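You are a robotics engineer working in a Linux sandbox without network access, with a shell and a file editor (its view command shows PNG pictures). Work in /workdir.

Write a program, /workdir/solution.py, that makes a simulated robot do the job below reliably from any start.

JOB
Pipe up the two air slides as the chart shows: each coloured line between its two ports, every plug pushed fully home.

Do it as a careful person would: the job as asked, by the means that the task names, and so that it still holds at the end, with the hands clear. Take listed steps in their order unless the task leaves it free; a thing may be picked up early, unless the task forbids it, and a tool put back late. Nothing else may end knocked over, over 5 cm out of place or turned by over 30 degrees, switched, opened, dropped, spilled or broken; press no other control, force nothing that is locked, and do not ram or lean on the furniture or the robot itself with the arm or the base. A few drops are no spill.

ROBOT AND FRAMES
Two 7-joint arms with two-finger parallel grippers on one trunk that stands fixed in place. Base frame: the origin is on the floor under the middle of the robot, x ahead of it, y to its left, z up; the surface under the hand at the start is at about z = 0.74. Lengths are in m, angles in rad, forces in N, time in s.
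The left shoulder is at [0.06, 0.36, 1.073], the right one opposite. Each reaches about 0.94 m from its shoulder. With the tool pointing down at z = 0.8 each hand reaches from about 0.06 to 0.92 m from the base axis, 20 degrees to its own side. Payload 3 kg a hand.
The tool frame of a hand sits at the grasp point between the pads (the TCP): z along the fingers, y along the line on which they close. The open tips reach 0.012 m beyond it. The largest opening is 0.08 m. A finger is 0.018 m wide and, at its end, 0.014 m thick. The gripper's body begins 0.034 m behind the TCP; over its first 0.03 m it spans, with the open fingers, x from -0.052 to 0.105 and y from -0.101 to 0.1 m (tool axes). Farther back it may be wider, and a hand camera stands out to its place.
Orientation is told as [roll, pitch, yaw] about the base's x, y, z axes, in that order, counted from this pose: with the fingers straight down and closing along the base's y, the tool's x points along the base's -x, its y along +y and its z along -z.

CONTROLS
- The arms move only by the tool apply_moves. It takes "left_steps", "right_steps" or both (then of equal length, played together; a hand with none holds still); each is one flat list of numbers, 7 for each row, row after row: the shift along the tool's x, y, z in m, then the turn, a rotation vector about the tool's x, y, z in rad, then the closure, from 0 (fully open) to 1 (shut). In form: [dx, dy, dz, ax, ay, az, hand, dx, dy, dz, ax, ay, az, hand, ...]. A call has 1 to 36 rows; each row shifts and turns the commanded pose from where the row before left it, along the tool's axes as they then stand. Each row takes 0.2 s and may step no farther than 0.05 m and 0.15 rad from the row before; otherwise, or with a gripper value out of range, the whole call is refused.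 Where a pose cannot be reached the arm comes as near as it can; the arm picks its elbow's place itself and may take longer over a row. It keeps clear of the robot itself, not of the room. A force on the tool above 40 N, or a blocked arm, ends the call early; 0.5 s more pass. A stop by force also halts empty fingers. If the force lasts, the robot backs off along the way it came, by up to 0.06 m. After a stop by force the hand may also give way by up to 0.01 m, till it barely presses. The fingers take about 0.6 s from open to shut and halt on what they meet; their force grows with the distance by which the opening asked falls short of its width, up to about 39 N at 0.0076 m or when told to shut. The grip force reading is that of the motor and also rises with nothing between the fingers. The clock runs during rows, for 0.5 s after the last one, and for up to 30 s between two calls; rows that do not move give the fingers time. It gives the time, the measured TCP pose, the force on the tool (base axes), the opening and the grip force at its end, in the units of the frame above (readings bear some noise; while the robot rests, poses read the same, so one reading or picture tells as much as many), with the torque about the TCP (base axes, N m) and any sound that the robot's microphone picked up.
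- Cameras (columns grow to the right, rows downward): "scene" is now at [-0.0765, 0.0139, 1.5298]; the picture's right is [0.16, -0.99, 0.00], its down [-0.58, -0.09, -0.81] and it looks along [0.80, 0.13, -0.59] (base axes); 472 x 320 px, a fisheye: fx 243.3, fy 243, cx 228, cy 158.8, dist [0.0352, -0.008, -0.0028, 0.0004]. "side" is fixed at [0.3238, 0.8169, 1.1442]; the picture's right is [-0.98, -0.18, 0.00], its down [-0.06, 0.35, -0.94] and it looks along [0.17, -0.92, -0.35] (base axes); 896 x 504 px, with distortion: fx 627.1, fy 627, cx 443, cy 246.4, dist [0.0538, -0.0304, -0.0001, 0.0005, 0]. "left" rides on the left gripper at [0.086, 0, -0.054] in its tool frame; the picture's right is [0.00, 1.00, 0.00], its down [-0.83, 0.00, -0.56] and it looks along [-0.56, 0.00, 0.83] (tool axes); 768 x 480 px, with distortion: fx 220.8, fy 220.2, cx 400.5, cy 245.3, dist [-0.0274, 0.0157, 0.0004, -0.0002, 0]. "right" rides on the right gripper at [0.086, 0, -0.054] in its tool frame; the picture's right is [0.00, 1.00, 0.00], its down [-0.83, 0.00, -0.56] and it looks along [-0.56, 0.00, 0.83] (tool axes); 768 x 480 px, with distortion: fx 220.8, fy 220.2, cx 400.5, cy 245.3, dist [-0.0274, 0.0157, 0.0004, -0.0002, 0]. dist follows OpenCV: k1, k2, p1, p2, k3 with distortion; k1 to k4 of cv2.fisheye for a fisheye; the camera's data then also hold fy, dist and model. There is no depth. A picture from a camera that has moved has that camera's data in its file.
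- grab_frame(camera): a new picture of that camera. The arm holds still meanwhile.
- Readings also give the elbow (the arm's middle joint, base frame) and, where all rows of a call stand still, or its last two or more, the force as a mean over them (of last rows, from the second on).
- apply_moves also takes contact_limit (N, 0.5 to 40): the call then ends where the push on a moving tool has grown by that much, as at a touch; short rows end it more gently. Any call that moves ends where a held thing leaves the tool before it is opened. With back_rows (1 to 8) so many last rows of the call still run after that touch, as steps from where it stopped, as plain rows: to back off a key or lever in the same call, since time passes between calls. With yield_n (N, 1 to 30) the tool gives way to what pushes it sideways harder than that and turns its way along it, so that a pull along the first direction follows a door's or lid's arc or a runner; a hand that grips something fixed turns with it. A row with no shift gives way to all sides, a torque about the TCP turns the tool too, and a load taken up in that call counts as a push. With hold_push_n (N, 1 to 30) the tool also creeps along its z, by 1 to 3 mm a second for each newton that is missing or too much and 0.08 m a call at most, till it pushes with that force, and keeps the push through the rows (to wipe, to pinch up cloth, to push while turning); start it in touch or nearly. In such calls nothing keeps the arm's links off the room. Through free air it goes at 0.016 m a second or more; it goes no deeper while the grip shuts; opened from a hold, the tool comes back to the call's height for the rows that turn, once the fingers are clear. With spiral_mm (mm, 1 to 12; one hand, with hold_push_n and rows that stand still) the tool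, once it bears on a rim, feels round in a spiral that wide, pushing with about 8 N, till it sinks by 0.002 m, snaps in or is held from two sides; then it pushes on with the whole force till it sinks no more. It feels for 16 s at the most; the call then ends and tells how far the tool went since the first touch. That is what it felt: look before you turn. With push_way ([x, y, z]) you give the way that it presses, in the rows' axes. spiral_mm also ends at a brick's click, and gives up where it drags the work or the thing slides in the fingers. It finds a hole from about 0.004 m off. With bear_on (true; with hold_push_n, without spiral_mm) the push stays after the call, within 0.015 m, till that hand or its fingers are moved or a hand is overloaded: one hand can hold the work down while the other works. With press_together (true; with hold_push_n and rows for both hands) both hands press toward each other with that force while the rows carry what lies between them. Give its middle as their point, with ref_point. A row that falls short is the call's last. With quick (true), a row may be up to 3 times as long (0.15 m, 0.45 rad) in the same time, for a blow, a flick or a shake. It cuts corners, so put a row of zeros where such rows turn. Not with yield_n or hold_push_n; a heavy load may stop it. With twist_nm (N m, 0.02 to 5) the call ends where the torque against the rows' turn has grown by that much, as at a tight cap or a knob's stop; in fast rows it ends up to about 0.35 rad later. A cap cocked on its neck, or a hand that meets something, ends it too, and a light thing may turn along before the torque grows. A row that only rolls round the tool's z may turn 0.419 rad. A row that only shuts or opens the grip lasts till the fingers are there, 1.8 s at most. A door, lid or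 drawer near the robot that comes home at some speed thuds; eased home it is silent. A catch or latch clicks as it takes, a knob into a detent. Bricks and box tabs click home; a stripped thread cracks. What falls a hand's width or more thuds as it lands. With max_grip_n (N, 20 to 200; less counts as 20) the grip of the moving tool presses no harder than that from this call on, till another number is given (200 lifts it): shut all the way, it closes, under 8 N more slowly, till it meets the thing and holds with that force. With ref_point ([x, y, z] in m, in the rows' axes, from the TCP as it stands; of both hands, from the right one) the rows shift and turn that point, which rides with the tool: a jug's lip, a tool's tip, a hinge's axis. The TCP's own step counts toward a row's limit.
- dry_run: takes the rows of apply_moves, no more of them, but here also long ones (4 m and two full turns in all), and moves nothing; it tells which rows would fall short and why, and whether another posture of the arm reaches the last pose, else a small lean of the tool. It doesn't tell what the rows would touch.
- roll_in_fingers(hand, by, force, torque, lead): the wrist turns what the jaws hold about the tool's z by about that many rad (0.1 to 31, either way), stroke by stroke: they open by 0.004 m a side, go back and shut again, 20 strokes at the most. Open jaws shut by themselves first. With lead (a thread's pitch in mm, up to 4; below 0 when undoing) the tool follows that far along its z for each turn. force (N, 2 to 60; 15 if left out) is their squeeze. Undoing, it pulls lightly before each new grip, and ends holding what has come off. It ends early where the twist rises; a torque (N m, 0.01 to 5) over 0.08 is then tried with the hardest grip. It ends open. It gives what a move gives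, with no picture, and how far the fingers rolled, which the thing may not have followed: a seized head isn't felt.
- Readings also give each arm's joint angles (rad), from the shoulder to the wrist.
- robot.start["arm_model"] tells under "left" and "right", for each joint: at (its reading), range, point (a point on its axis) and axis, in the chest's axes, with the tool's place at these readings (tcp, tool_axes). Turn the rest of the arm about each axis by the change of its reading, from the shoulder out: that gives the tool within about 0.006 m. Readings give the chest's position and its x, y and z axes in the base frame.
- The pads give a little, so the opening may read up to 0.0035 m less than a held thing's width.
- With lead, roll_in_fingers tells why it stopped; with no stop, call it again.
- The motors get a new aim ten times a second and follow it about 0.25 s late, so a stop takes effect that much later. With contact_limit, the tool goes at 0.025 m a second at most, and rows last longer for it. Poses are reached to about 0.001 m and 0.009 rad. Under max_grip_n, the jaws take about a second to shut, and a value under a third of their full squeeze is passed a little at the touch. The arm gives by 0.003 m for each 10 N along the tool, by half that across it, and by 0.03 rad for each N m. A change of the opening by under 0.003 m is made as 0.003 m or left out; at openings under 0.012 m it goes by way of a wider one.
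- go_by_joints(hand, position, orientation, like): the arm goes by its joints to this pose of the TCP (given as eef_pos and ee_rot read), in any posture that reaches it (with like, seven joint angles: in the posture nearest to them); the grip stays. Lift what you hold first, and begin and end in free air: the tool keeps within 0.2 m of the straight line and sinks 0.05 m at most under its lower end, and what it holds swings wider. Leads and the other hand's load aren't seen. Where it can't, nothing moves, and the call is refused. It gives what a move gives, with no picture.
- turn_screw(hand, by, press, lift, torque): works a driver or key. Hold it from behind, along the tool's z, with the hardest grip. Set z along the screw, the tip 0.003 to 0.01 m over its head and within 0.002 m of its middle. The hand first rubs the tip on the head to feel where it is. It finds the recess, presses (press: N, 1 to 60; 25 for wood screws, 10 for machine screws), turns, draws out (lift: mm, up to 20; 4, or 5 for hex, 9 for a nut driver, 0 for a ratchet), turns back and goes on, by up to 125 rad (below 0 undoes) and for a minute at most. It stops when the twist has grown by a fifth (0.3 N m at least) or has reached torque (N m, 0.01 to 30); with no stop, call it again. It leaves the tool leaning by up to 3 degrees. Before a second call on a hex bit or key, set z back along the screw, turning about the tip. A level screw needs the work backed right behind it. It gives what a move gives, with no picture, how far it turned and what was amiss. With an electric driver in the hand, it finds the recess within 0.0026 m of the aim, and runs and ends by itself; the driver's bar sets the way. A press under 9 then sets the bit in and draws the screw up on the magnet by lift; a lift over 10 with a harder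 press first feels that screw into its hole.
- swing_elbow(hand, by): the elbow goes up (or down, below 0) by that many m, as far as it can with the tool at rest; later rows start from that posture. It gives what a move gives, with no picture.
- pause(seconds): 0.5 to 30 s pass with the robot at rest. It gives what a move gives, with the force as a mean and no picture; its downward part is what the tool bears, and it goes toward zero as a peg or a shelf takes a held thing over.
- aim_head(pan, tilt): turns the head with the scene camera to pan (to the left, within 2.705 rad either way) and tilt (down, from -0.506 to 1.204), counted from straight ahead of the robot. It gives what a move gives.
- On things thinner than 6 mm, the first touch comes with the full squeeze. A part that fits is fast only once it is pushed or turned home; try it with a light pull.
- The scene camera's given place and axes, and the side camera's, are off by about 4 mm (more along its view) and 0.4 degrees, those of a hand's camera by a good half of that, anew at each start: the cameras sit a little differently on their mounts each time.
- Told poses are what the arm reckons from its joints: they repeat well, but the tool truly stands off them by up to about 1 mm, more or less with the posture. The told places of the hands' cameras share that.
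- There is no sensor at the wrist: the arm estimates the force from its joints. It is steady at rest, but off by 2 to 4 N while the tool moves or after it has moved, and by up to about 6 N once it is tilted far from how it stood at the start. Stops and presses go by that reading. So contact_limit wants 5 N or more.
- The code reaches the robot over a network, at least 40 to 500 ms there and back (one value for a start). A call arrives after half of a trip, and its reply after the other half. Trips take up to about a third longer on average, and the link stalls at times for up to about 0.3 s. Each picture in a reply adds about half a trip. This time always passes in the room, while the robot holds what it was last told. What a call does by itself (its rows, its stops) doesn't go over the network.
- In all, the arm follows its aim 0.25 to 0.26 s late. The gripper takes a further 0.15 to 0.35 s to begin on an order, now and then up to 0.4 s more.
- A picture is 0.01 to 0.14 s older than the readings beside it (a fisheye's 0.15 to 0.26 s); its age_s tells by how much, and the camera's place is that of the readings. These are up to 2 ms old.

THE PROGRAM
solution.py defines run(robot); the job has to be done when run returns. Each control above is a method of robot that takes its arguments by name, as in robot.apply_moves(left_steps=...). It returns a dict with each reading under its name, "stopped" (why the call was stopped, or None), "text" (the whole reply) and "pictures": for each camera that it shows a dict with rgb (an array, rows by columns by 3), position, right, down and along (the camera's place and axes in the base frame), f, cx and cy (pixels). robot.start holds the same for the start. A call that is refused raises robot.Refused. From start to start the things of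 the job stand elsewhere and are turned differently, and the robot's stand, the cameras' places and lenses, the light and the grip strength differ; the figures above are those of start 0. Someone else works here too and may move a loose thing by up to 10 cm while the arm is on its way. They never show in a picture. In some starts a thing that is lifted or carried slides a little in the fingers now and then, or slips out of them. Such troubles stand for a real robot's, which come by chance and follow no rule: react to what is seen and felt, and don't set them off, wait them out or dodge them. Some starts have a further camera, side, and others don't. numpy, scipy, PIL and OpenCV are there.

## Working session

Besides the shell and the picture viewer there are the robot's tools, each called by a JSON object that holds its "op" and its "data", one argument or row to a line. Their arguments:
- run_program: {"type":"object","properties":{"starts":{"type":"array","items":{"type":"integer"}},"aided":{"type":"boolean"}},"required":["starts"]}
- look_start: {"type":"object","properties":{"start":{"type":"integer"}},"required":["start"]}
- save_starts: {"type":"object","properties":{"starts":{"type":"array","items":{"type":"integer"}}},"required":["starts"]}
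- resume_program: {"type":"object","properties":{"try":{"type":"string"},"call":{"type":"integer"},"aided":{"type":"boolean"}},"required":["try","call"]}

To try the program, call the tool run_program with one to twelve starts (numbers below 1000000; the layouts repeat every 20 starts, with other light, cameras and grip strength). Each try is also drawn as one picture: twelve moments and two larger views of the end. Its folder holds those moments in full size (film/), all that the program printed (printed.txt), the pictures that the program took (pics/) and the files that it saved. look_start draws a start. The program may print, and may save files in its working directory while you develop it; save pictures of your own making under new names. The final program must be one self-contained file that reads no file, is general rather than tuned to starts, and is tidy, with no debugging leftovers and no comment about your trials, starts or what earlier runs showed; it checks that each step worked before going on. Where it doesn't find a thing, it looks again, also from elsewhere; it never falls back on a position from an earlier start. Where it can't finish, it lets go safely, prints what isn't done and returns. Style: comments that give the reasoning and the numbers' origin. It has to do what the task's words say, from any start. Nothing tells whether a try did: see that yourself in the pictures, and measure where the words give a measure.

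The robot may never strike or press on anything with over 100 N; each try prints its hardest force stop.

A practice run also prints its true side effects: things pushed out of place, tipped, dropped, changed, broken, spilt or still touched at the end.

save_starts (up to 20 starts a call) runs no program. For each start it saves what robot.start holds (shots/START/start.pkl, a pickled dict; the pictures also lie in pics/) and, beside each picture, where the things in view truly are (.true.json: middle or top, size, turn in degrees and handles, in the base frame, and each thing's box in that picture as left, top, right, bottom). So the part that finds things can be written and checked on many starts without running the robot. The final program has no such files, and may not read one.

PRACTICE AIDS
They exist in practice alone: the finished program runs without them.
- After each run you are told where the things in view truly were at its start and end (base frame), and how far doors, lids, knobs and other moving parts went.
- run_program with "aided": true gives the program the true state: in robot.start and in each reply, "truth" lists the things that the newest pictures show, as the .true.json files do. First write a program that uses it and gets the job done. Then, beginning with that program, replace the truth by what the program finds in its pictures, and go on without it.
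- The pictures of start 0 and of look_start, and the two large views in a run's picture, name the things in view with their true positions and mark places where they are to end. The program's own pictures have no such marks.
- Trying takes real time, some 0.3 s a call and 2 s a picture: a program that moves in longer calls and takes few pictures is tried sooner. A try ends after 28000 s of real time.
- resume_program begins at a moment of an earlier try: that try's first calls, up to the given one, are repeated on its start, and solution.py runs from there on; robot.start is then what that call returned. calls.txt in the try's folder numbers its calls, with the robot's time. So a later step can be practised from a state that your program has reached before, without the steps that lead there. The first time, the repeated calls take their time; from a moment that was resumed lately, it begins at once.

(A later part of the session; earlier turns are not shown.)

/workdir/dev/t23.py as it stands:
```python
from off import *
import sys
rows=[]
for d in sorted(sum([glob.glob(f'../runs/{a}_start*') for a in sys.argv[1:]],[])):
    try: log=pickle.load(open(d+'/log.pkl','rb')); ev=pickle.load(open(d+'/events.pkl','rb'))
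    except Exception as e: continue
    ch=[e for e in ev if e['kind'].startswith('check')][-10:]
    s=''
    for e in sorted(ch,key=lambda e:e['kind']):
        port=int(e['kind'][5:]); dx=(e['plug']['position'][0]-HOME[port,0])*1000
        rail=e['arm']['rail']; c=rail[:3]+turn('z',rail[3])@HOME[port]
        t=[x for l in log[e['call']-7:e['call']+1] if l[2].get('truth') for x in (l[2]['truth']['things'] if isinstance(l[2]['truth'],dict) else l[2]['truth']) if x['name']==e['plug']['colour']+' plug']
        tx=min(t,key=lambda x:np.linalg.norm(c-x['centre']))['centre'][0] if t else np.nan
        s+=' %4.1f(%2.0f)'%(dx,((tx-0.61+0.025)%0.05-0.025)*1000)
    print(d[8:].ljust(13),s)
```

View /workdir/dev/a.png

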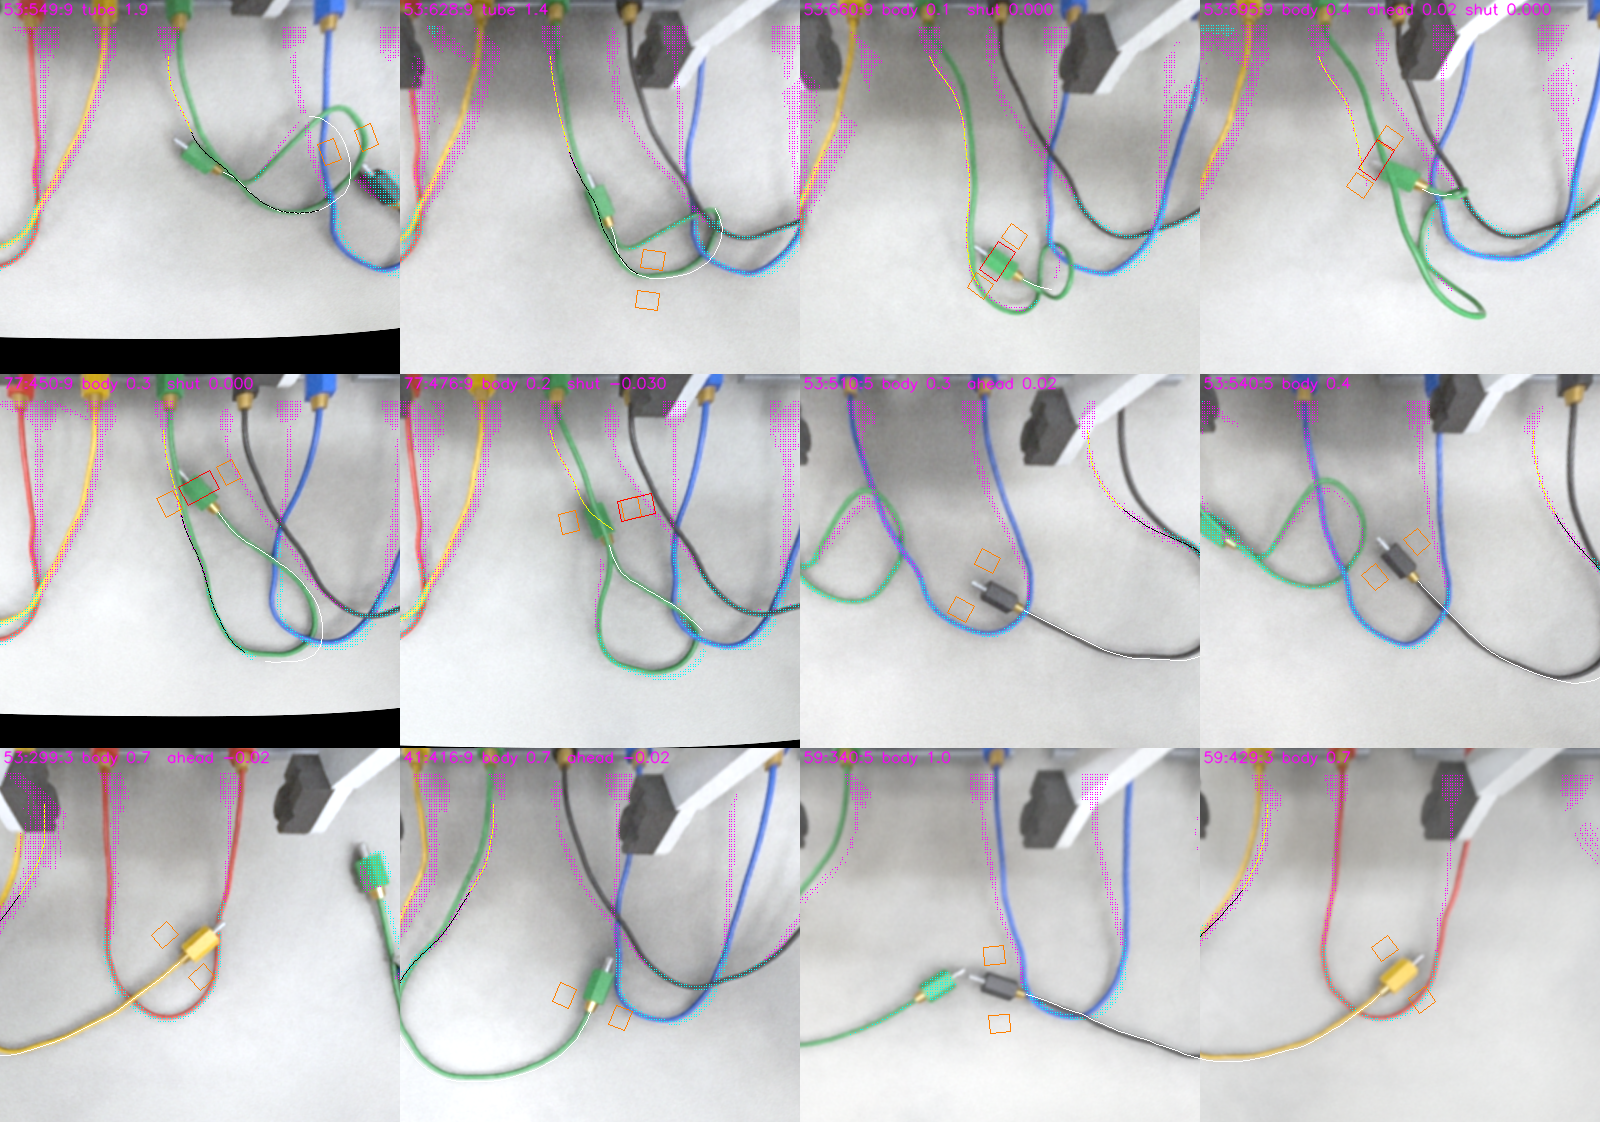

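{"op": "run_program", "data": {
  "starts": [73,97,86,61,63,69,70,71,74,42,48,52],
  "aided": true
}}

```text
start 73: the program ran to its end; ended at 2151 s after 1154 calls; force stops 0; side effects: none; picture: runs/012_start73/film.png
truly, at the start (base frame, m): yellow air line middle [0.509, 0.318, 0.743]; yellow plug middle [0.636, 0.342, 0.748], turned -98.0 degrees; yellow plug middle [0.624, 0.259, 0.748], turned -98.0 degrees; red air line middle [0.496, 0.119, 0.743]; red plug middle [0.605, 0.188, 0.748], turned -77.0 degrees; red plug middle [0.624, 0.106, 0.748], turned -77.0 degrees; green air line middle [0.483, -0.017, 0.743]; green plug middle [0.597, 0.043, 0.748], turned -81.0 degrees; green plug middle [0.61, -0.04, 0.748], turned -81.0 degrees; blue air line middle [0.415, -0.068, 0.744]; blue plug middle [0.522, 0.002, 0.748], turned -76.0 degrees; blue plug middle [0.543, -0.079, 0.748], turned -76.0 degrees; black air line middle [0.406, -0.242, 0.743]; black plug middle [0.534, -0.232, 0.748], turned -104.0 degrees; black plug middle [0.514, -0.313, 0.748], turned -104.0 degrees
truly, at the end (base frame, m): yellow air line middle [0.548, 0.206, 0.765]; yellow plug middle [0.66, 0.303, 0.786], turned -90.0 degrees; yellow plug middle [0.66, 0.105, 0.786], turned -91.0 degrees; red air line middle [0.542, 0.193, 0.762]; red plug middle [0.66, 0.247, 0.786], turned -90.0 degrees; red plug middle [0.66, 0.155, 0.786], turned -90.0 degrees; green air line middle [0.613, -0.126, 0.778]; green plug middle [0.66, 0.055, 0.786], turned -89.0 degrees; green plug middle [0.66, -0.282, 0.786], turned -91.0 degrees; blue air line middle [0.57, -0.125, 0.773]; blue plug middle [0.66, -0.045, 0.786], turned 90.0 degrees; blue plug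 middle [0.661, -0.135, 0.786], turned -90.0 degrees; black air line middle [0.554, -0.111, 0.761]; black plug middle [0.66, 0.005, 0.786], turned -90.0 degrees; black plug middle [0.66, -0.227, 0.786], turned -90.0 degrees
Trying again: the plug could not be brought home.
Trying again: the plug could not be brought home.
Trying again: the plug could not be brought home.
Trying again: the plug could not be brought home.
Trying again: the fingers met something on their way down.
All ten plugs are home.
cpu 72 fails 14

start 97: the program ran to its end; ended at 986 s after 633 calls; force stops 0; side effects: none; picture: runs/012_start97/film.png
truly, at the start (base frame, m): yellow air line middle [0.395, 0.423, 0.743]; yellow plug middle [0.521, 0.4, 0.748], turned -119.0 degrees; yellow plug middle [0.484, 0.333, 0.748], turned -116.0 degrees; red air line middle [0.446, 0.287, 0.743]; red plug middle [0.575, 0.273, 0.748], turned -115.0 degrees; red plug middle [0.539, 0.197, 0.748], turned -115.0 degrees; green air line middle [0.409, -0.011, 0.743]; green plug middle [0.488, 0.086, 0.748], turned -64.0 degrees; green plug middle [0.538, 0.016, 0.748], turned -61.0 degrees; blue air line middle [0.346, -0.04, 0.743]; blue plug middle [0.468, 0.005, 0.748], turned -89.0 degrees; blue plug middle [0.469, -0.079, 0.748], turned -88.0 degrees; black air line middle [0.442, -0.13, 0.743]; black plug middle [0.563, -0.08, 0.748], turned -90.0 degrees; black plug middle [0.564, -0.164, 0.748], turned -90.0 degrees
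truly, at the end (base frame, m): yellow air line middle [0.498, 0.256, 0.766]; yellow plug middle [0.61, 0.353, 0.786], turned -90.0 degrees; yellow plug middle [0.61, 0.155, 0.786], turned -91.0 degrees; red air line middle [0.493, 0.239, 0.76]; red plug middle [0.61, 0.297, 0.786], turned -90.0 degrees; red plug middle [0.61, 0.205, 0.786], turned -90.0 degrees; green air line middle [0.531, -0.061, 0.771]; green plug middle [0.61, 0.105, 0.786], turned -90.0 degrees; green plug middle [0.611, -0.233, 0.786], turned -90.0 degrees; blue air line middle [0.492, -0.044, 0.761]; blue plug middle [0.61, 0.005, 0.786], turned -90.0 degrees; blue plug middle [0.611, -0.085, 0.786], turned -90.0 degrees; black air line middle [0.507, -0.075, 0.763]; black plug middle [0.61, 0.055, 0.786], turned -90.0 degrees; black plug middle [0.611, -0.177, 0.786], turned -90.0 degrees
Trying again: the plug could not be brought home.
Trying again: the plug has been moved.
All ten plugs are home.
cpu 48 fails 5

start 86: the program ran to its end; ended at 953 s after 630 calls; force stops 0; side effects: none; picture: runs/012_start86/film.png
truly, at the start (base frame, m): yellow air line middle [0.53, 0.244, 0.743]; yellow plug middle [0.656, 0.271, 0.748], turned -97.0 degrees; yellow plug middle [0.646, 0.187, 0.748], turned -97.0 degrees; red air line middle [0.483, -0.015, 0.744]; red plug middle [0.605, -0.002, 0.748], turned -96.0 degrees; red plug middle [0.596, -0.085, 0.748], turned -96.0 degrees; green air line middle [0.564, -0.063, 0.743]; green plug middle [0.678, 0.003, 0.748], turned -83.0 degrees; green plug middle [0.689, -0.08, 0.748], turned -83.0 degrees; blue air line middle [0.422, -0.16, 0.742]; blue plug middle [0.526, -0.084, 0.748], turned -73.0 degrees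; blue plug middle [0.551, -0.164, 0.748], turned -73.0 degrees; black air line middle [0.511, -0.341, 0.743]; black plug middle [0.64, -0.333, 0.748], turned -106.0 degrees; black plug middle [0.617, -0.414, 0.748], turned -106.0 degrees
truly, at the end (base frame, m): yellow air line middle [0.599, 0.106, 0.763]; yellow plug middle [0.71, 0.203, 0.786], turned -90.0 degrees; yellow plug middle [0.71, 0.005, 0.786], turned -90.0 degrees; red air line middle [0.648, 0.171, 0.768]; red plug middle [0.71, 0.147, 0.786], turned -91.0 degrees; red plug middle [0.71, 0.056, 0.786], turned -91.0 degrees; green air line middle [0.631, -0.215, 0.773]; green plug middle [0.711, -0.045, 0.786], turned -90.0 degrees; green plug middle [0.711, -0.383, 0.786], turned -90.0 degrees; blue air line middle [0.592, -0.188, 0.76]; blue plug middle [0.711, -0.145, 0.786], turned -90.0 degrees; blue plug middle [0.71, -0.235, 0.786], turned -90.0 degrees; black air line middle [0.603, -0.212, 0.764]; black plug middle [0.711, -0.095, 0.786], turned -90.0 degrees; black plug middle [0.711, -0.327, 0.786], turned -90.0 degrees
All ten plugs are home.
cpu 53 fails 2

start 61: the program ran to its end; ended at 916 s after 586 calls; force stops 0; side effects: none; picture: runs/012_start61/film.png
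truly, at the start (base frame, m): yellow air line middle [0.425, 0.15, 0.743]; yellow plug middle [0.548, 0.191, 0.748], turned -91.0 degrees; yellow plug middle [0.545, 0.107, 0.748], turned -91.0 degrees; red air line middle [0.426, 0.097, 0.744]; red plug middle [0.542, 0.153, 0.748], turned -84.0 degrees; red plug middle [0.551, 0.069, 0.748], turned -84.0 degrees; green air line middle [0.418, -0.032, 0.743]; green plug middle [0.54, 0.01, 0.748], turned -90.0 degrees; green plug middle [0.54, -0.074, 0.748], turned -90.0 degrees; blue air line middle [0.381, -0.175, 0.743]; blue plug middle [0.502, -0.131, 0.748], turned -89.0 degrees; blue plug middle [0.503, -0.215, 0.748], turned -89.0 degrees; black air line middle [0.355, -0.294, 0.743]; black plug middle [0.479, -0.261, 0.748], turned -94.0 degrees; black plug middle [0.474, -0.345, 0.748], turned -94.0 degrees; piping chart middle [0.85, 0.091, 0.873], turned -96.0 degrees
truly, at the end (base frame, m): yellow air line middle [0.499, 0.151, 0.764]; yellow plug middle [0.61, 0.253, 0.786], turned -91.0 degrees; yellow plug middle [0.61, 0.055, 0.786], turned -91.0 degrees; red air line middle [0.492, 0.159, 0.763]; red plug middle [0.61, 0.197, 0.786], turned -90.0 degrees; red plug middle [0.61, 0.105, 0.786], turned -90.0 degrees; green air line middle [0.53, -0.163, 0.774]; green plug middle [0.61, 0.005, 0.786], turned -90.0 degrees; green plug middle [0.611, -0.333, 0.786], turned -90.0 degrees; blue air line middle [0.492, -0.14, 0.761]; blue plug middle [0.611, -0.095, 0.786], turned -90.0 degrees; blue plug middle [0.611, -0.185, 0.786], turned -90.0 degrees; black air line middle [0.503, -0.161, 0.765]; black plug middle [0.61, -0.045, 0.786], turned -90.0 degrees; black plug middle [0.611, -0.277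, 0.786], turned -90.0 degrees
Trying again: the plug could not be brought home.
All ten plugs are home.
cpu 40 fails 4

start 63: the program ran to its end; ended at 723 s after 476 calls; force stops 0; side effects: none; picture: runs/012_start63/film.png
truly, at the start (base frame, m): yellow air line middle [0.391, 0.235, 0.744]; yellow plug middle [0.5, 0.298, 0.748], turned -81.0 degrees; yellow plug middle [0.521, 0.216, 0.748], turned -81.0 degrees; red air line middle [0.402, 0.222, 0.743]; red plug middle [0.535, 0.256, 0.748], turned -95.0 degrees; red plug middle [0.511, 0.17, 0.748], turned -87.0 degrees; green air line middle [0.457, 0.037, 0.744]; green plug middle [0.57, 0.094, 0.748], turned -79.0 degrees; green plug middle [0.585, 0.012, 0.748], turned -79.0 degrees; blue air line middle [0.334, 0.026, 0.742]; blue plug middle [0.456, 0.068, 0.748], turned -90.0 degrees; blue plug middle [0.457, -0.016, 0.748], turned -90.0 degrees; black air line middle [0.386, -0.164, 0.743]; black plug middle [0.513, -0.143, 0.748], turned -100.0 degrees; black plug middle [0.499, -0.225, 0.748], turned -100.0 degrees; piping chart middle [0.875, 0.031, 0.873], turned -98.0 degrees
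truly, at the end (base frame, m): yellow air line middle [0.498, 0.254, 0.765]; yellow plug middle [0.61, 0.353, 0.786], turned -90.0 degrees; yellow plug middle [0.61, 0.155, 0.786], turned -90.0 degrees; red air line middle [0.492, 0.241, 0.761]; red plug middle [0.61, 0.297, 0.786], turned -90.0 degrees; red plug middle [0.61, 0.205, 0.786], turned -90.0 degrees; green air line middle [0.531, -0.063, 0.771]; green plug middle [0.61, 0.105, 0.786], turned -90.0 degrees; green plug middle [0.611, -0.233, 0.786], turned -90.0 degrees; blue air line middle [0.493, -0.052, 0.762]; blue plug middle [0.61, 0.005, 0.786], turned -90.0 degrees; blue plug middle [0.61, -0.085, 0.786], turned -90.0 degrees; black air line middle [0.503, -0.06, 0.762]; black plug middle [0.61, 0.055, 0.786], turned -90.0 degrees; black plug middle [0.611, -0.177, 0.786], turned -90.0 degrees
Trying again: the plug could not be brought home.
All ten plugs are home.
cpu 29 fails 3

start 69: the program ran to its end; ended at 655 s after 458 calls; force stops 0; side effects: none; picture: runs/012_start69/film.png
truly, at the start (base frame, m): yellow air line middle [0.376, 0.273, 0.743]; yellow plug middle [0.485, 0.34, 0.748], turned -77.0 degrees; yellow plug middle [0.504, 0.258, 0.748], turned -77.0 degrees; red air line middle [0.422, 0.217, 0.744]; red plug middle [0.547, 0.185, 0.748], turned -123.0 degrees; red plug middle [0.501, 0.115, 0.748], turned -124.0 degrees; green air line middle [0.446, 0.058, 0.745]; green plug middle [0.567, 0.114, 0.748], turned -93.0 degrees; green plug middle [0.563, 0.031, 0.748], turned -93.0 degrees; blue air line middle [0.417, -0.039, 0.743]; blue plug middle [0.541, -0.006, 0.748], turned -94.0 degrees; blue plug middle [0.535, -0.089, 0.748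], turned -94.0 degrees; black air line middle [0.431, -0.316, 0.743]; black plug middle [0.501, -0.207, 0.748], turned -52.0 degrees; black plug middle [0.553, -0.273, 0.748], turned -52.0 degrees; piping chart middle [0.876, -0.034, 0.873], turned -88.0 degrees
truly, at the end (base frame, m): yellow air line middle [0.498, 0.205, 0.763]; yellow plug middle [0.61, 0.303, 0.786], turned -90.0 degrees; yellow plug middle [0.61, 0.105, 0.786], turned -90.0 degrees; red air line middle [0.492, 0.199, 0.762]; red plug middle [0.61, 0.247, 0.786], turned -90.0 degrees; red plug middle [0.61, 0.155, 0.786], turned -90.0 degrees; green air line middle [0.531, -0.117, 0.775]; green plug middle [0.61, 0.055, 0.786], turned -90.0 degrees; green plug middle [0.611, -0.283, 0.786], turned -90.0 degrees; blue air line middle [0.492, -0.091, 0.761]; blue plug middle [0.61, -0.045, 0.786], turned -90.0 degrees; blue plug middle [0.611, -0.135, 0.786], turned -90.0 degrees; black air line middle [0.503, -0.111, 0.765]; black plug middle [0.61, 0.005, 0.786], turned -90.0 degrees; black plug middle [0.611, -0.227, 0.786], turned -90.0 degrees
All ten plugs are home.
cpu 31 fails 0

start 70: the program ran to its end; ended at 899 s after 589 calls; force stops 0; side effects: none; picture: runs/012_start70/film.png
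truly, at the start (base frame, m): yellow air line middle [0.441, 0.255, 0.743]; yellow plug middle [0.57, 0.254, 0.748], turned -110.0 degrees; yellow plug middle [0.542, 0.175, 0.748], turned -110.0 degrees; red air line middle [0.553, 0.173, 0.743]; red plug middle [0.683, 0.218, 0.748], turned -105.0 degrees; red plug middle [0.662, 0.136, 0.748], turned -105.0 degrees; green air line middle [0.509, 0.053, 0.744]; green plug middle [0.636, 0.055, 0.748], turned -106.0 degrees; green plug middle [0.613, -0.026, 0.748], turned -106.0 degrees; blue air line middle [0.547, -0.036, 0.743]; blue plug middle [0.668, -0.014, 0.748], turned -104.0 degrees; blue plug middle [0.665, -0.1, 0.748], turned -100.0 degrees; black air line middle [0.413, -0.253, 0.741]; black plug middle [0.527, -0.193, 0.748], turned -82.0 degrees; black plug middle [0.539, -0.277, 0.748], turned -82.0 degrees
truly, at the end (base frame, m): yellow air line middle [0.598, 0.205, 0.764]; yellow plug middle [0.71, 0.303, 0.786], turned -90.0 degrees; yellow plug middle [0.71, 0.105, 0.786], turned -90.0 degrees; red air line middle [0.598, 0.17, 0.762]; red plug middle [0.71, 0.247, 0.786], turned -90.0 degrees; red plug middle [0.71, 0.155, 0.786], turned -90.0 degrees; green air line middle [0.631, -0.115, 0.774]; green plug middle [0.71, 0.055, 0.786], turned -90.0 degrees; green plug middle [0.711, -0.283, 0.786], turned -90.0 degrees; blue air line middle [0.592, -0.09, 0.761]; blue plug middle [0.711, -0.045, 0.786], turned -90.0 degrees; blue plug middle [0.71, -0.135, 0.786], turned -90.0 degrees; black air line middle [0.603, -0.112, 0.765]; black plug middle [0.71, 0.005, 0.786], turned -90.0 degrees; black plug middle [0.711, -0.227, 0.786], turned -90.0 degrees
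All ten plugs are home.
cpu 44 fails 2

start 71: the program ran to its end; ended at 1219 s after 713 calls; force stops 0; side effects: none; picture: runs/012_start71/film.png
truly, at the start (base frame, m): yellow air line middle [0.452, 0.215, 0.743]; yellow plug middle [0.579, 0.202, 0.748], turned -115.0 degrees; yellow plug middle [0.545, 0.125, 0.748], turned -115.0 degrees; red air line middle [0.518, 0.127, 0.743]; red plug middle [0.65, 0.168, 0.748], turned -111.0 degrees; red plug middle [0.62, 0.089, 0.748], turned -111.0 degrees; green air line middle [0.499, -0.04, 0.744]; green plug middle [0.609, 0.028, 0.748], turned -78.0 degrees; green plug middle [0.625, -0.054, 0.748], turned -78.0 degrees; blue air line middle [0.547, -0.108, 0.743]; blue plug middle [0.676, -0.102, 0.748], turned -106.0 degrees; blue plug middle [0.652, -0.183, 0.748], turned -106.0 degrees; black air line middle [0.546, -0.275, 0.743]; black plug middle [0.671, -0.304, 0.748], turned -122.0 degrees; black plug middle [0.626, -0.376, 0.748], turned -122.0 degrees; piping chart middle [0.977, -0.009, 0.873], turned -94.0 degrees
truly, at the end (base frame, m): yellow air line middle [0.599, 0.155, 0.763]; yellow plug middle [0.71, 0.253, 0.786], turned -90.0 degrees; yellow plug middle [0.71, 0.055, 0.786], turned -91.0 degrees; red air line middle [0.603, 0.113, 0.762]; red plug middle [0.71, 0.197, 0.786], turned -90.0 degrees; red plug middle [0.71, 0.105, 0.786], turned -90.0 degrees; green air line middle [0.635, -0.153, 0.773]; green plug middle [0.71, 0.005, 0.786], turned -90.0 degrees; green plug middle [0.71, -0.333, 0.786], turned -90.0 degrees; blue air line middle [0.592, -0.139, 0.76]; blue plug middle [0.71, -0.095, 0.786], turned -90.0 degrees; blue plug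 middle [0.711, -0.185, 0.786], turned -90.0 degrees; black air line middle [0.62, -0.129, 0.773]; black plug middle [0.71, -0.045, 0.786], turned -90.0 degrees; black plug middle [0.711, -0.277, 0.786], turned -90.0 degrees
Trying again: the plug has been moved.
All ten plugs are home.
cpu 48 fails 4

start 74: the program ran to its end; ended at 1320 s after 798 calls; force stops 0; side effects: none; picture: runs/012_start74/film.png
truly, at the start (base frame, m): yellow air line middle [0.424, 0.375, 0.743]; yellow plug middle [0.552, 0.379, 0.748], turned -107.0 degrees; yellow plug middle [0.528, 0.299, 0.748], turned -107.0 degrees; red air line middle [0.387, 0.088, 0.744]; red plug middle [0.516, 0.103, 0.748], turned -104.0 degrees; red plug middle [0.495, 0.018, 0.748], turned -100.0 degrees; green air line middle [0.459, 0.002, 0.743]; green plug middle [0.579, 0.045, 0.748], turned -96.0 degrees; green plug middle [0.582, -0.039, 0.748], turned -89.0 degrees; blue air line middle [0.461, -0.028, 0.744]; blue plug middle [0.588, 0.002, 0.748], turned -96.0 degrees; blue plug middle [0.577, -0.081, 0.748], turned -97.0 degrees; black air line middle [0.439, -0.304, 0.743]; black plug middle [0.524, -0.208, 0.748], turned -61.0 degrees; black plug middle [0.565, -0.281, 0.748], turned -61.0 degrees
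truly, at the end (base frame, m): yellow air line middle [0.5, 0.202, 0.766]; yellow plug middle [0.61, 0.303, 0.786], turned -90.0 degrees; yellow plug middle [0.61, 0.105, 0.786], turned -90.0 degrees; red air line middle [0.492, 0.199, 0.762]; red plug middle [0.61, 0.247, 0.786], turned -90.0 degrees; red plug middle [0.61, 0.155, 0.786], turned -90.0 degrees; green air line middle [0.533, -0.113, 0.768]; green plug middle [0.61, 0.055, 0.786], turned -90.0 degrees; green plug middle [0.61, -0.283, 0.786], turned -90.0 degrees; blue air line middle [0.494, -0.084, 0.758]; blue plug middle [0.61, -0.045, 0.786], turned -90.0 degrees; blue plug middle [0.61, -0.135, 0.786], turned -90.0 degrees; black air line middle [0.504, -0.102, 0.762]; black plug middle [0.61, 0.005, 0.786], turned -91.0 degrees; black plug middle [0.61, -0.227, 0.786], turned -91.0 degrees
Trying again: the plug slipped out of the fingers.
Trying again: the plug could not be brought home.
Trying again: the plug could not be brought home.
All ten plugs are home.
cpu 52 fails 6

start 42: the program ran to its end; ended at 929 s after 589 calls; force stops 0; side effects: none; picture: runs/012_start42/film.png
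truly, at the start (base frame, m): yellow air line middle [0.541, 0.383, 0.743]; yellow plug middle [0.667, 0.41, 0.748], turned -97.0 degrees; yellow plug middle [0.657, 0.327, 0.748], turned -97.0 degrees; red air line middle [0.563, 0.205, 0.743]; red plug middle [0.682, 0.255, 0.748], turned -86.0 degrees; red plug middle [0.687, 0.171, 0.748], turned -86.0 degrees; green air line middle [0.546, 0.107, 0.743]; green plug middle [0.672, 0.132, 0.748], turned -98.0 degrees; green plug middle [0.661, 0.049, 0.748], turned -98.0 degrees; blue air line middle [0.51, 0.013, 0.743]; blue plug middle [0.637, -0.008, 0.748], turned -118.0 degrees; blue plug middle [0.597, -0.082, 0.748], turned -118.0 degrees; black air line middle [0.526, -0.139, 0.743]; black plug middle [0.651, -0.168, 0.748], turned -122.0 degrees; black plug middle [0.607, -0.239, 0.748], turned -122.0 degrees; piping chart middle [0.981, -0.026, 0.873], turned -88.0 degrees
truly, at the end (base frame, m): yellow air line middle [0.648, 0.254, 0.766]; yellow plug middle [0.76, 0.353, 0.786], turned -90.0 degrees; yellow plug middle [0.76, 0.155, 0.786], turned -90.0 degrees; red air line middle [0.642, 0.252, 0.762]; red plug middle [0.76, 0.297, 0.786], turned -91.0 degrees; red plug middle [0.76, 0.205, 0.786], turned -90.0 degrees; green air line middle [0.68, -0.064, 0.775]; green plug middle [0.76, 0.105, 0.786], turned -90.0 degrees; green plug middle [0.76, -0.233, 0.786], turned -90.0 degrees; blue air line middle [0.642, -0.039, 0.761]; blue plug middle [0.76, 0.005, 0.786], turned -90.0 degrees; blue plug middle [0.76, -0.085, 0.786], turned -90.0 degrees; black air line middle [0.652, -0.062, 0.765]; black plug middle [0.76, 0.055, 0.786], turned -90.0 degrees; black plug middle [0.76, -0.177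, 0.786], turned -90.0 degrees
All ten plugs are home.
cpu 33 fails 6

start 48: the program ran to its end; ended at 941 s after 497 calls; force stops 0; side effects: none; picture: runs/012_start48/film.png
truly, at the start (base frame, m): yellow air line middle [0.37, 0.17, 0.744]; yellow plug middle [0.452, 0.269, 0.748], turned -56.0 degrees; yellow plug middle [0.497, 0.198, 0.748], turned -59.0 degrees; red air line middle [0.413, 0.084, 0.743]; red plug middle [0.528, 0.135, 0.748], turned -83.0 degrees; red plug middle [0.541, 0.055, 0.748], turned -86.0 degrees; green air line middle [0.411, -0.049, 0.743]; green plug middle [0.526, 0.01, 0.748], turned -82.0 degrees; green plug middle [0.538, -0.073, 0.748], turned -82.0 degrees; blue air line middle [0.395, -0.172, 0.744]; blue plug middle [0.512, -0.117, 0.748], turned -82.0 degrees; blue plug middle [0.52, -0.202, 0.748], turned -86.0 degrees; black air line middle [0.429, -0.259, 0.743]; black plug middle [0.549, -0.304, 0.748], turned -129.0 degrees; black plug middle [0.496, -0.37, 0.748], turned -129.0 degrees; piping chart middle [0.881, -0.078, 0.873], turned -93.0 degrees
truly, at the end (base frame, m): yellow air line middle [0.498, 0.156, 0.766]; yellow plug middle [0.61, 0.253, 0.786], turned -90.0 degrees; yellow plug middle [0.61, 0.055, 0.786], turned -90.0 degrees; red air line middle [0.492, 0.144, 0.762]; red plug middle [0.61, 0.197, 0.786], turned -90.0 degrees; red plug middle [0.61, 0.105, 0.786], turned -90.0 degrees; green air line middle [0.53, -0.164, 0.775]; green plug middle [0.61, 0.005, 0.786], turned -90.0 degrees; green plug middle [0.61, -0.333, 0.786], turned -90.0 degrees; blue air line middle [0.492, -0.14, 0.761]; blue plug middle [0.61, -0.095, 0.786], turned -90.0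 degrees; blue plug middle [0.61, -0.185, 0.786], turned -90.0 degrees; black air line middle [0.502, -0.162, 0.765]; black plug middle [0.61, -0.045, 0.786], turned -90.0 degrees; black plug middle [0.61, -0.277, 0.786], turned -90.0 degrees
All ten plugs are home.
cpu 37 fails 0

start 52: the program ran to its end; ended at 1040 s after 602 calls; force stops 0; side effects: none; picture: runs/012_start52/film.png
truly, at the start (base frame, m): yellow air line middle [0.5, 0.196, 0.743]; yellow plug middle [0.617, 0.248, 0.748], turned -85.0 degrees; yellow plug middle [0.624, 0.164, 0.748], turned -85.0 degrees; red air line middle [0.428, 0.01, 0.743]; red plug middle [0.52, 0.094, 0.748], turned -71.0 degrees; red plug middle [0.559, 0.019, 0.749], turned -63.0 degrees; green air line middle [0.5, 0.007, 0.744]; green plug middle [0.629, 0.01, 0.748], turned -109.0 degrees; green plug middle [0.602, -0.073, 0.748], turned -107.0 degrees; blue air line middle [0.488, -0.226, 0.743]; blue plug middle [0.608, -0.178, 0.748], turned -87.0 degrees; blue plug middle [0.612, -0.262, 0.748], turned -87.0 degrees; black air line middle [0.381, -0.305, 0.742]; black plug middle [0.509, -0.291, 0.748], turned -103.0 degrees; black plug middle [0.491, -0.373, 0.748], turned -103.0 degrees
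truly, at the end (base frame, m): yellow air line middle [0.548, 0.107, 0.765]; yellow plug middle [0.66, 0.203, 0.786], turned -91.0 degrees; yellow plug middle [0.66, 0.006, 0.786], turned -91.0 degrees; red air line middle [0.542, 0.094, 0.763]; red plug middle [0.66, 0.147, 0.786], turned -90.0 degrees; red plug middle [0.66, 0.055, 0.786], turned -91.0 degrees; green air line middle [0.58, -0.213, 0.775]; green plug middle [0.66, -0.045, 0.786], turned -90.0 degrees; green plug middle [0.661, -0.383, 0.786], turned -90.0 degrees; blue air line middle [0.542, -0.187, 0.761]; blue plug middle [0.661, -0.145, 0.786], turned -90.0 degrees; blue plug middle [0.661, -0.235, 0.786], turned -90.0 degrees; black air line middle [0.553, -0.212, 0.765]; black plug middle [0.66, -0.095, 0.786], turned -90.0 degrees; black plug middle [0.661, -0.327, 0.786], turned -90.0 degrees
Trying again: the plug slipped out of the fingers.
All ten plugs are home.
cpu 37 fails 5
```

```bash
cd /workdir/dev; cp -r parts parts_012; python3 brief.py 012; python3 t23.py 012;  sed -n '/^\[[6-9][0-9][0-9]\]/,$p' ../runs/012_start73/notes.txt | grep -v 'untwist\|spot\|hover\|plan\|  check[0-9] q 1' | cut -c1-150 | tail -60
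```

```text
012_start42 928s  5> 2+ 6+ 4+ 3+ 1+ 0+ 7+ 8+ 9:0.3@333> 5+ 9:0.4@398+ FAIL@430(check 9) FAIL@440(check 2) FAIL@440(check 3) FAIL@440(check 1) FAIL@440(check 0)----- FAIL@547(check 5)-
012_start48 940s  9> 7+ 6+ 5> 8+ 5+ 1> 2+ 0+ 4+ 3:0.7@365 9+ 3:0.7@409 3:0.7@418+ 1+
012_start52 1040s  7+ 6+ 9> 4+ 8+ moved@206 9:0.4@215> 5:0.5@246+ give@272 9+ 3> 1+ 2 FAIL@389(the fingers) 0+ 2:0.4@434+ 3+ FAIL@497(check 1) FAIL@497(check 0) FAIL@497(check 2) FAIL@497(check 3)----
012_start61 916s  7+ 9:0.6@89 9:0.7@98> 6+ 5> 8+ moved@222 5:0.4@231+ 4+ 3+ 0+ 1+ 2:0.4@396+ 9:0.6@432 slid@449 FAIL@449(0.0589] None)> FAIL@452(brought home) 9:0.5@466+ FAIL@509(check 3)- FAIL@534(check 0)-
012_start63 722s  8+ 4+ 3+ 2:0.3@148+ 0+ 1- slid@240 FAIL@240(0.0552] None)> FAIL@243(brought home) 7+ 5+ 9+ 6+ 1:0.3@392+ FAIL@424(check 3)-
012_start69 655s  6+ 7+ 5> 8+ 9> 5+ 4+ 1+ 0+ 9:0.6@341+ 2+ 3:0.3@410+
012_start70 899s  9:0.8@52 9:0.8@61> 7+ 6+ 5> 8+ 0+ 3>! give@251 2+ 1+ 4+ 3- slid@386+ 5:0.5@406+ 9t:1.2@445> 9:0.5@468+ FAIL@512(check 0)- FAIL@537(check 3)-
012_start71 1218s  7+ 9> 6+ 5> 8+ 5:0.3@196+ 4+ 3> moved@294 9:0.9@303 2+ 0:0.3@345+ 1+ 9t:1.1@411 9t:1.1@420> 9:0.7@443 9:0.7@452+ moved@488 3t:1.4@497>! give@505 moved@520 moved@528 search@528 3:0.3@547 FAIL@552(been moved) give@555 3t:1.8@568> 3+ FAIL@621(check 3) FAIL@633(check 5) FAIL@633(check 9)---
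012_start73 2151s  5> 7+ 8+ 9> 3> 1+ 2+ 4+ 0+ 3+ 6:0.8@371 6:0.9@380- slid@409 FAIL@409(0.0551] None)> FAIL@412(brought home) 6:0.3@426 slid@441- slid@452-- FAIL@468(0.0586] None)> FAIL@471(brought home) 6:0.7@485 6:0.7@494- slid@521-- FAIL@537(0.0554] None)> FAIL@540(brought home) 6:1.0@560 6:1.0@569 slid@584- slid@595-- FAIL@611(0.0551] None)> FAIL@614(brought home) 6t:1.1@628 6t:1.1@637> moved@659 search@659 search@669 search@683 search@693 9 FAIL@721(way down) moved@734 search@734 search@744 search@756 search@766 search@778 search@788 6+ 5:0.3@842+ 9t:2.6@877>! give@885 moved@906 search@906 9t:4.4@925>! give@936 give@941 9+ FAIL@990(check 7) FAIL@990(check 8) FAIL@1002(check 4)--- FAIL@1077(check 3)- FAIL@1102(check 0)-
012_start74 1320s  7> 6+ 7+ 5> 8+ 3> 0+ 1+ 2+ 4+ 3 FAIL@364(the fingers) 5+ 9:0.6@424 3:0.4@435 slid@451 FAIL@451(0.0552] None)> FAIL@454(brought home) 9:0.6@472 9t:1.4@481>! give@490 moved@505 search@505 search@515 9:0.4@538- slid@565-- FAIL@581(] None)> FAIL@584(brought home) 9:0.7@604 3t:1.3@615 9:0.6@626 slid@643- slid@654+ 3t:1.3@678> 3- slid@731+ FAIL@756(check 5)-
012_start86 953s  5> 8+ 9+ 5t:1.1@143 3> 2+ 1 slid@225+ 0 slid@256+ 6t:1.1@278 6t:1.1@287> 7t:1.2@310 6+ 7t:1.2@350 5t:1.2@359 3+ 5t:1.2@403 7t:1.2@412 5t:1.2@421> 7+ 5+ 4t:1.6@506> 4+ FAIL@573(check 2) FAIL@573(check 1)--
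012_start97 985s  8+ 5> 9> 7+ 2+ 6:1.5@205 3- slid@240 FAIL@240(0.0548] None)> FAIL@243(brought home) 6:1.5@260 1+ 6:1.6@300 0+ 6:1.6@340 moved@348 3:0.5@357+ 6:1.6@391 6:1.5@400+ 4+ 9:2.0@470 5+ 9 FAIL@515(been moved) 9:0.5@529 slid@545+ FAIL@572(check 0) FAIL@572(check 3)--
012_start42     0.1( 0)  0.2( 0)  0.6( 0) -0.3( 0)  0.5( 0)  1.5( 0)  1.3( 0)  1.1( 0)  0.7( 0)  0.8( 0)
012_start48     0.7( 0)  0.9( 0)  1.1( 0)  0.9( 0)  2.1( 0)  2.0( 0)  2.1( 0)  2.1( 0)  1.8( 0)  2.0( 0)
012_start52    -0.0( 0)  0.4( 0)  0.1( 0)  0.1( 0)  0.4( 0)  1.9( 0)  1.9( 1)  1.6( 1)  1.3( 1)  1.4( 1)
012_start61     0.4( 0)  0.5( 0)  0.6( 0)  0.2( 0)  1.5( 0)  1.6( 0)  1.9( 1)  1.6( 1)  1.6( 1)  1.4( 1)
012_start63     1.1( 0)  1.1( 0)  0.9( 0)  0.4( 0)  1.5( 0)  1.1( 0)  1.3( 0)  1.0( 0)  1.1( 1)  1.0( 1)
012_start69     0.4( 0)  0.8( 0)  1.0( 0)  0.5( 0)  1.7( 0)  2.3( 0)  2.4( 0)  2.1( 1)  1.8( 1)  1.6( 1)
012_start70     0.1(-0)  0.6(-0)  0.6(-0)  0.5(-0)  1.1(-0)  0.5(-0)  1.7( 1)  1.9(-0)  1.5( 1)  1.6( 1)
012_start71     0.8(-0)  1.0(-0)  0.9(-0)  0.3(-0)  0.5(-0)  1.5(-0)  1.7(-0)  1.8( 1)  1.2( 1)  1.2(-0)
012_start73     0.3( 0)  0.9( 0)  0.6( 0)  0.3( 0)  1.7( 0)  0.9( 0)  1.8( 0)  1.6( 1)  1.3( 0)  1.2( 0)
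012_start74     0.8( 0)  1.5( 0)  1.4( 0)  1.1( 0)  2.1( 0)  1.8( 0)  1.9( 0)  1.7( 0)  1.3( 0)  1.3( 0)
012_start86     0.5(-0)  0.4(-0)  0.2(-0)  0.8(-0)  1.5( 1)  1.3( 1)  1.5( 1)  0.9(-0)  1.6( 1)  1.8( 1)
012_start97     0.3( 0)  0.6( 0)  0.7( 0)  0.4( 0)  1.4( 0)  1.3( 0)  1.4( 0)  1.4( 1)  1.1( 1)  1.1( 1)
[734] moved 5
[734] search -0.13 {'yellow': 0, 'red': 0, 'green': 1, 'blue': 1, 'black': 0}
[744] search -0.13 {'yellow': 0, 'red': 0, 'green': 1, 'blue': 1, 'black': 0}
[756] search -0.22 {'yellow': 0, 'red': 0, 'green': 1, 'blue': 1, 'black': 0}
[766] search -0.22 {'yellow': 0, 'red': 0, 'green': 1, 'blue': 1, 'black': 0}
[778] search -0.07 {'yellow': 0, 'red': 0, 'green': 1, 'blue': 1, 'black': 0}
[788] search -0.07 {'yellow': 0, 'red': 0, 'green': 1, 'blue': 1, 'black': 1}
[811] PORT 6 right blue [-0.0714 -0.4824  0.008 ] -2.18 q 1.19 body 0.0 [0.0171 0.0171]  0.0 ahead 0.0 clean yaw -2.18 0
[818] grip 0.0172 26.4 [-0.      0.0008  0.0005] [ 1.8977 -1.2037 -1.2   ]
[826]   held q 0.49 d [ 2.3 -0.   0.2] [-0.03 -0.   -0.01] tip [ 2.3 -0.2  0.3] true_err [ 0.6  0.5 -0.4]
[826] kept [ 0.0009 -0.0002  0.0003]
[828] push True [-0.0142 -0.0548  0.0547] [ 1.4012  0.5973 -1.2   ] 0.0172 1503.6
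[829] tug True 0.0 [ 8.1031  1.5844 -2.3   ]
[842] PORT 5 right black [-0.085 -0.169  0.008] 0.45 q 0.7 body 0.27 [0.0171 0.0171]  0.0 ahead -0.02 clean yaw 0.45 0
[850] grip 0.0172 25.5 [0.0001 0.0005 0.0005] [-1.2981  1.0025 -1.6   ]
[859]   held q 0.62 d [ 1.4 -0.1 -0.5] [-0.05 -0.01 -0.01] tip [ 1.4 -0.2 -0.4] true_err [ 0.8  0.3 -0.6]
[859] kept [ 0.0006 -0.0002 -0.0004]
[861] push True [-0.0129 -0.0049  0.0553] [-1.2996  0.2025 -2.5   ] 0.0172 1561.5
[862] tug True 0.0 [ 1.9029  1.4963 -2.9   ]
[877] PORT 9 right green [-0.1265 -0.1106  0.008 ] 2.48 q 1.09 tube 2.64 [0.007 0.011]  0.0 ahead 0.0 clean yaw -0.26 0
[884] grip 0.0026 25.3 [0.0004 0.0013 0.0032] [-0.9923  4.0019  5.7   ]
[885] laid [-0.0474 -0.1935  0.0674] True [ 0.1185  9.5998 -1.5   ]
[885] give way [-0.0474 -0.1935  0.0674] [ 0.1185  9.5998 -1.5   ]
[906] moved 9
[906] search -0.13 {'yellow': 0, 'red': 0, 'green': 0, 'blue': 0, 'black': 0}
[925] PORT 9 right green [-0.1169 -0.0903  0.008 ] 2.2 q 0.87 tube 4.38 [0.007 0.011] shut -0.015 ahead 0.0 clean yaw -0.63 0
[933] grip 0.0036 8.1 [0.0001 0.0014 0.0024] [2.0046 2.3961 3.2   ]
[936] laid [-0.1835 -0.0426  0.0662] True [ 7.8942 -3.0152 -0.3   ]
[936] give way [-0.1835 -0.0426  0.0662] [ 7.8942 -3.0152 -0.3   ]
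[941] give way [-0.139  -0.0165  0.1171] [ 3.7958 -2.2073 -2.4   ]
[960] PORT 9 right green [-0.18   -0.0614  0.008 ] 2.07 q 1.2 body 0.04 [0.0171 0.0171]  0.0 ahead 0.0 clean yaw 2.07 0
[967] grip 0.0172 25.9 [-0.0002  0.0003  0.0007] [ 0.6994 -0.3013 -1.7   ]
[975]   held q 0.47 d [3.1 0.2 0.8] [ 0.11 -0.01  0.  ] tip [3.1 0.3 1.1] true_err [ 1.2 -0.3  0.4]
[975] kept [0.0012 0.0003 0.0011]
[977] push True [-0.0143 -0.293   0.0544] [-0.6977  1.2013 -0.7   ] 0.0172 1801.5
[978] tug True -9.999981430530366e-05 [ 6.8027  1.3869 -2.5   ]
[990] FAIL check 7
[990] FAIL check 8
[990]   check5 q 0.83 d [ 0.8 -0.2 -1.6] [-0.   -0.03  0.  ] tip [ 0.8 -0.  -0.8] true_err [ 0.8  0.3 -1.5]
[1002] FAIL check 4
[1013] grip 0.0172 26.0 [-0.0012  0.      0.0004] [-1.094   3.1021 -1.3   ]
[1014] push False [-0.0148 -0.237   0.0521] [-0.5967  1.7012 -2.8   ] 0.0172 1866.9
[1015] tug True 0.0 [ 2.5038  1.9952 -2.6   ]
[1032] grip 0.0175 25.8 [-0.0011  0.0003 -0.0011] [1.7981 3.0012 0.    ]
[1033] push False [-0.0137  0.045   0.05  ] [0.2991 1.4002 0.2   ] 0.0175 1913.3
[1034] tug True 6.442073957613204e-08 [3.099 1.502 0.3  ]
[1051] grip 0.0175 26.1 [ 0.0001  0.0002 -0.    ] [-1.2931  3.6025 -0.2   ]
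[1052] push False [-0.0124 -0.1449  0.0517] [-1.2971  1.5025 -0.9   ] 0.0175 1962.8
[1053] tug True -9.999981430530366e-05 [ 2.405   2.5954 -1.    ]
[1067]   check5 q 0.94 d [ 0.9 -0.1 -1.7] [ 0.   -0.02  0.01] tip [ 0.9  0.1 -1.1] true_err [ 0.9  0.4 -1.6]
[1077] FAIL check 3
[1086] grip 0.0175 25.9 [ 0.      0.0006 -0.0003] [2.499  1.6016 0.    ]
[1087] push False [-0.0137  0.0953  0.0513] [ 1.4002 -0.2991  0.5   ] 0.0175 2028.7
[1088] tug True 6.442073957786676e-08 [ 4.7003 -0.397   0.5   ]
[1102] FAIL check 0
[1112]   check5 q 0.93 d [ 0.8  0.  -1.4] [ 0.   -0.03  0.  ] tip [ 0.8  0.  -0.5] true_err [ 0.8  0.4 -1.2]
[1123] grip 0.0175 26.1 [-0.0002  0.0001 -0.0002] [1.8983 2.6012 0.    ]
[1124] push False [-0.0139  0.2932  0.0516] [1.3989 1.7009 0.5   ] 0.0175 2098.7
[1125] tug True -0.00010006439998940485 [ 6.6001 -0.0957  0.6   ]
[1149]   check5 q 0.89 d [ 0.9 -0.1 -1.3] [ 0.02 -0.03  0.01] tip [ 0.9  0.1 -0.6] true_err [ 0.9  0.3 -1.2]
```

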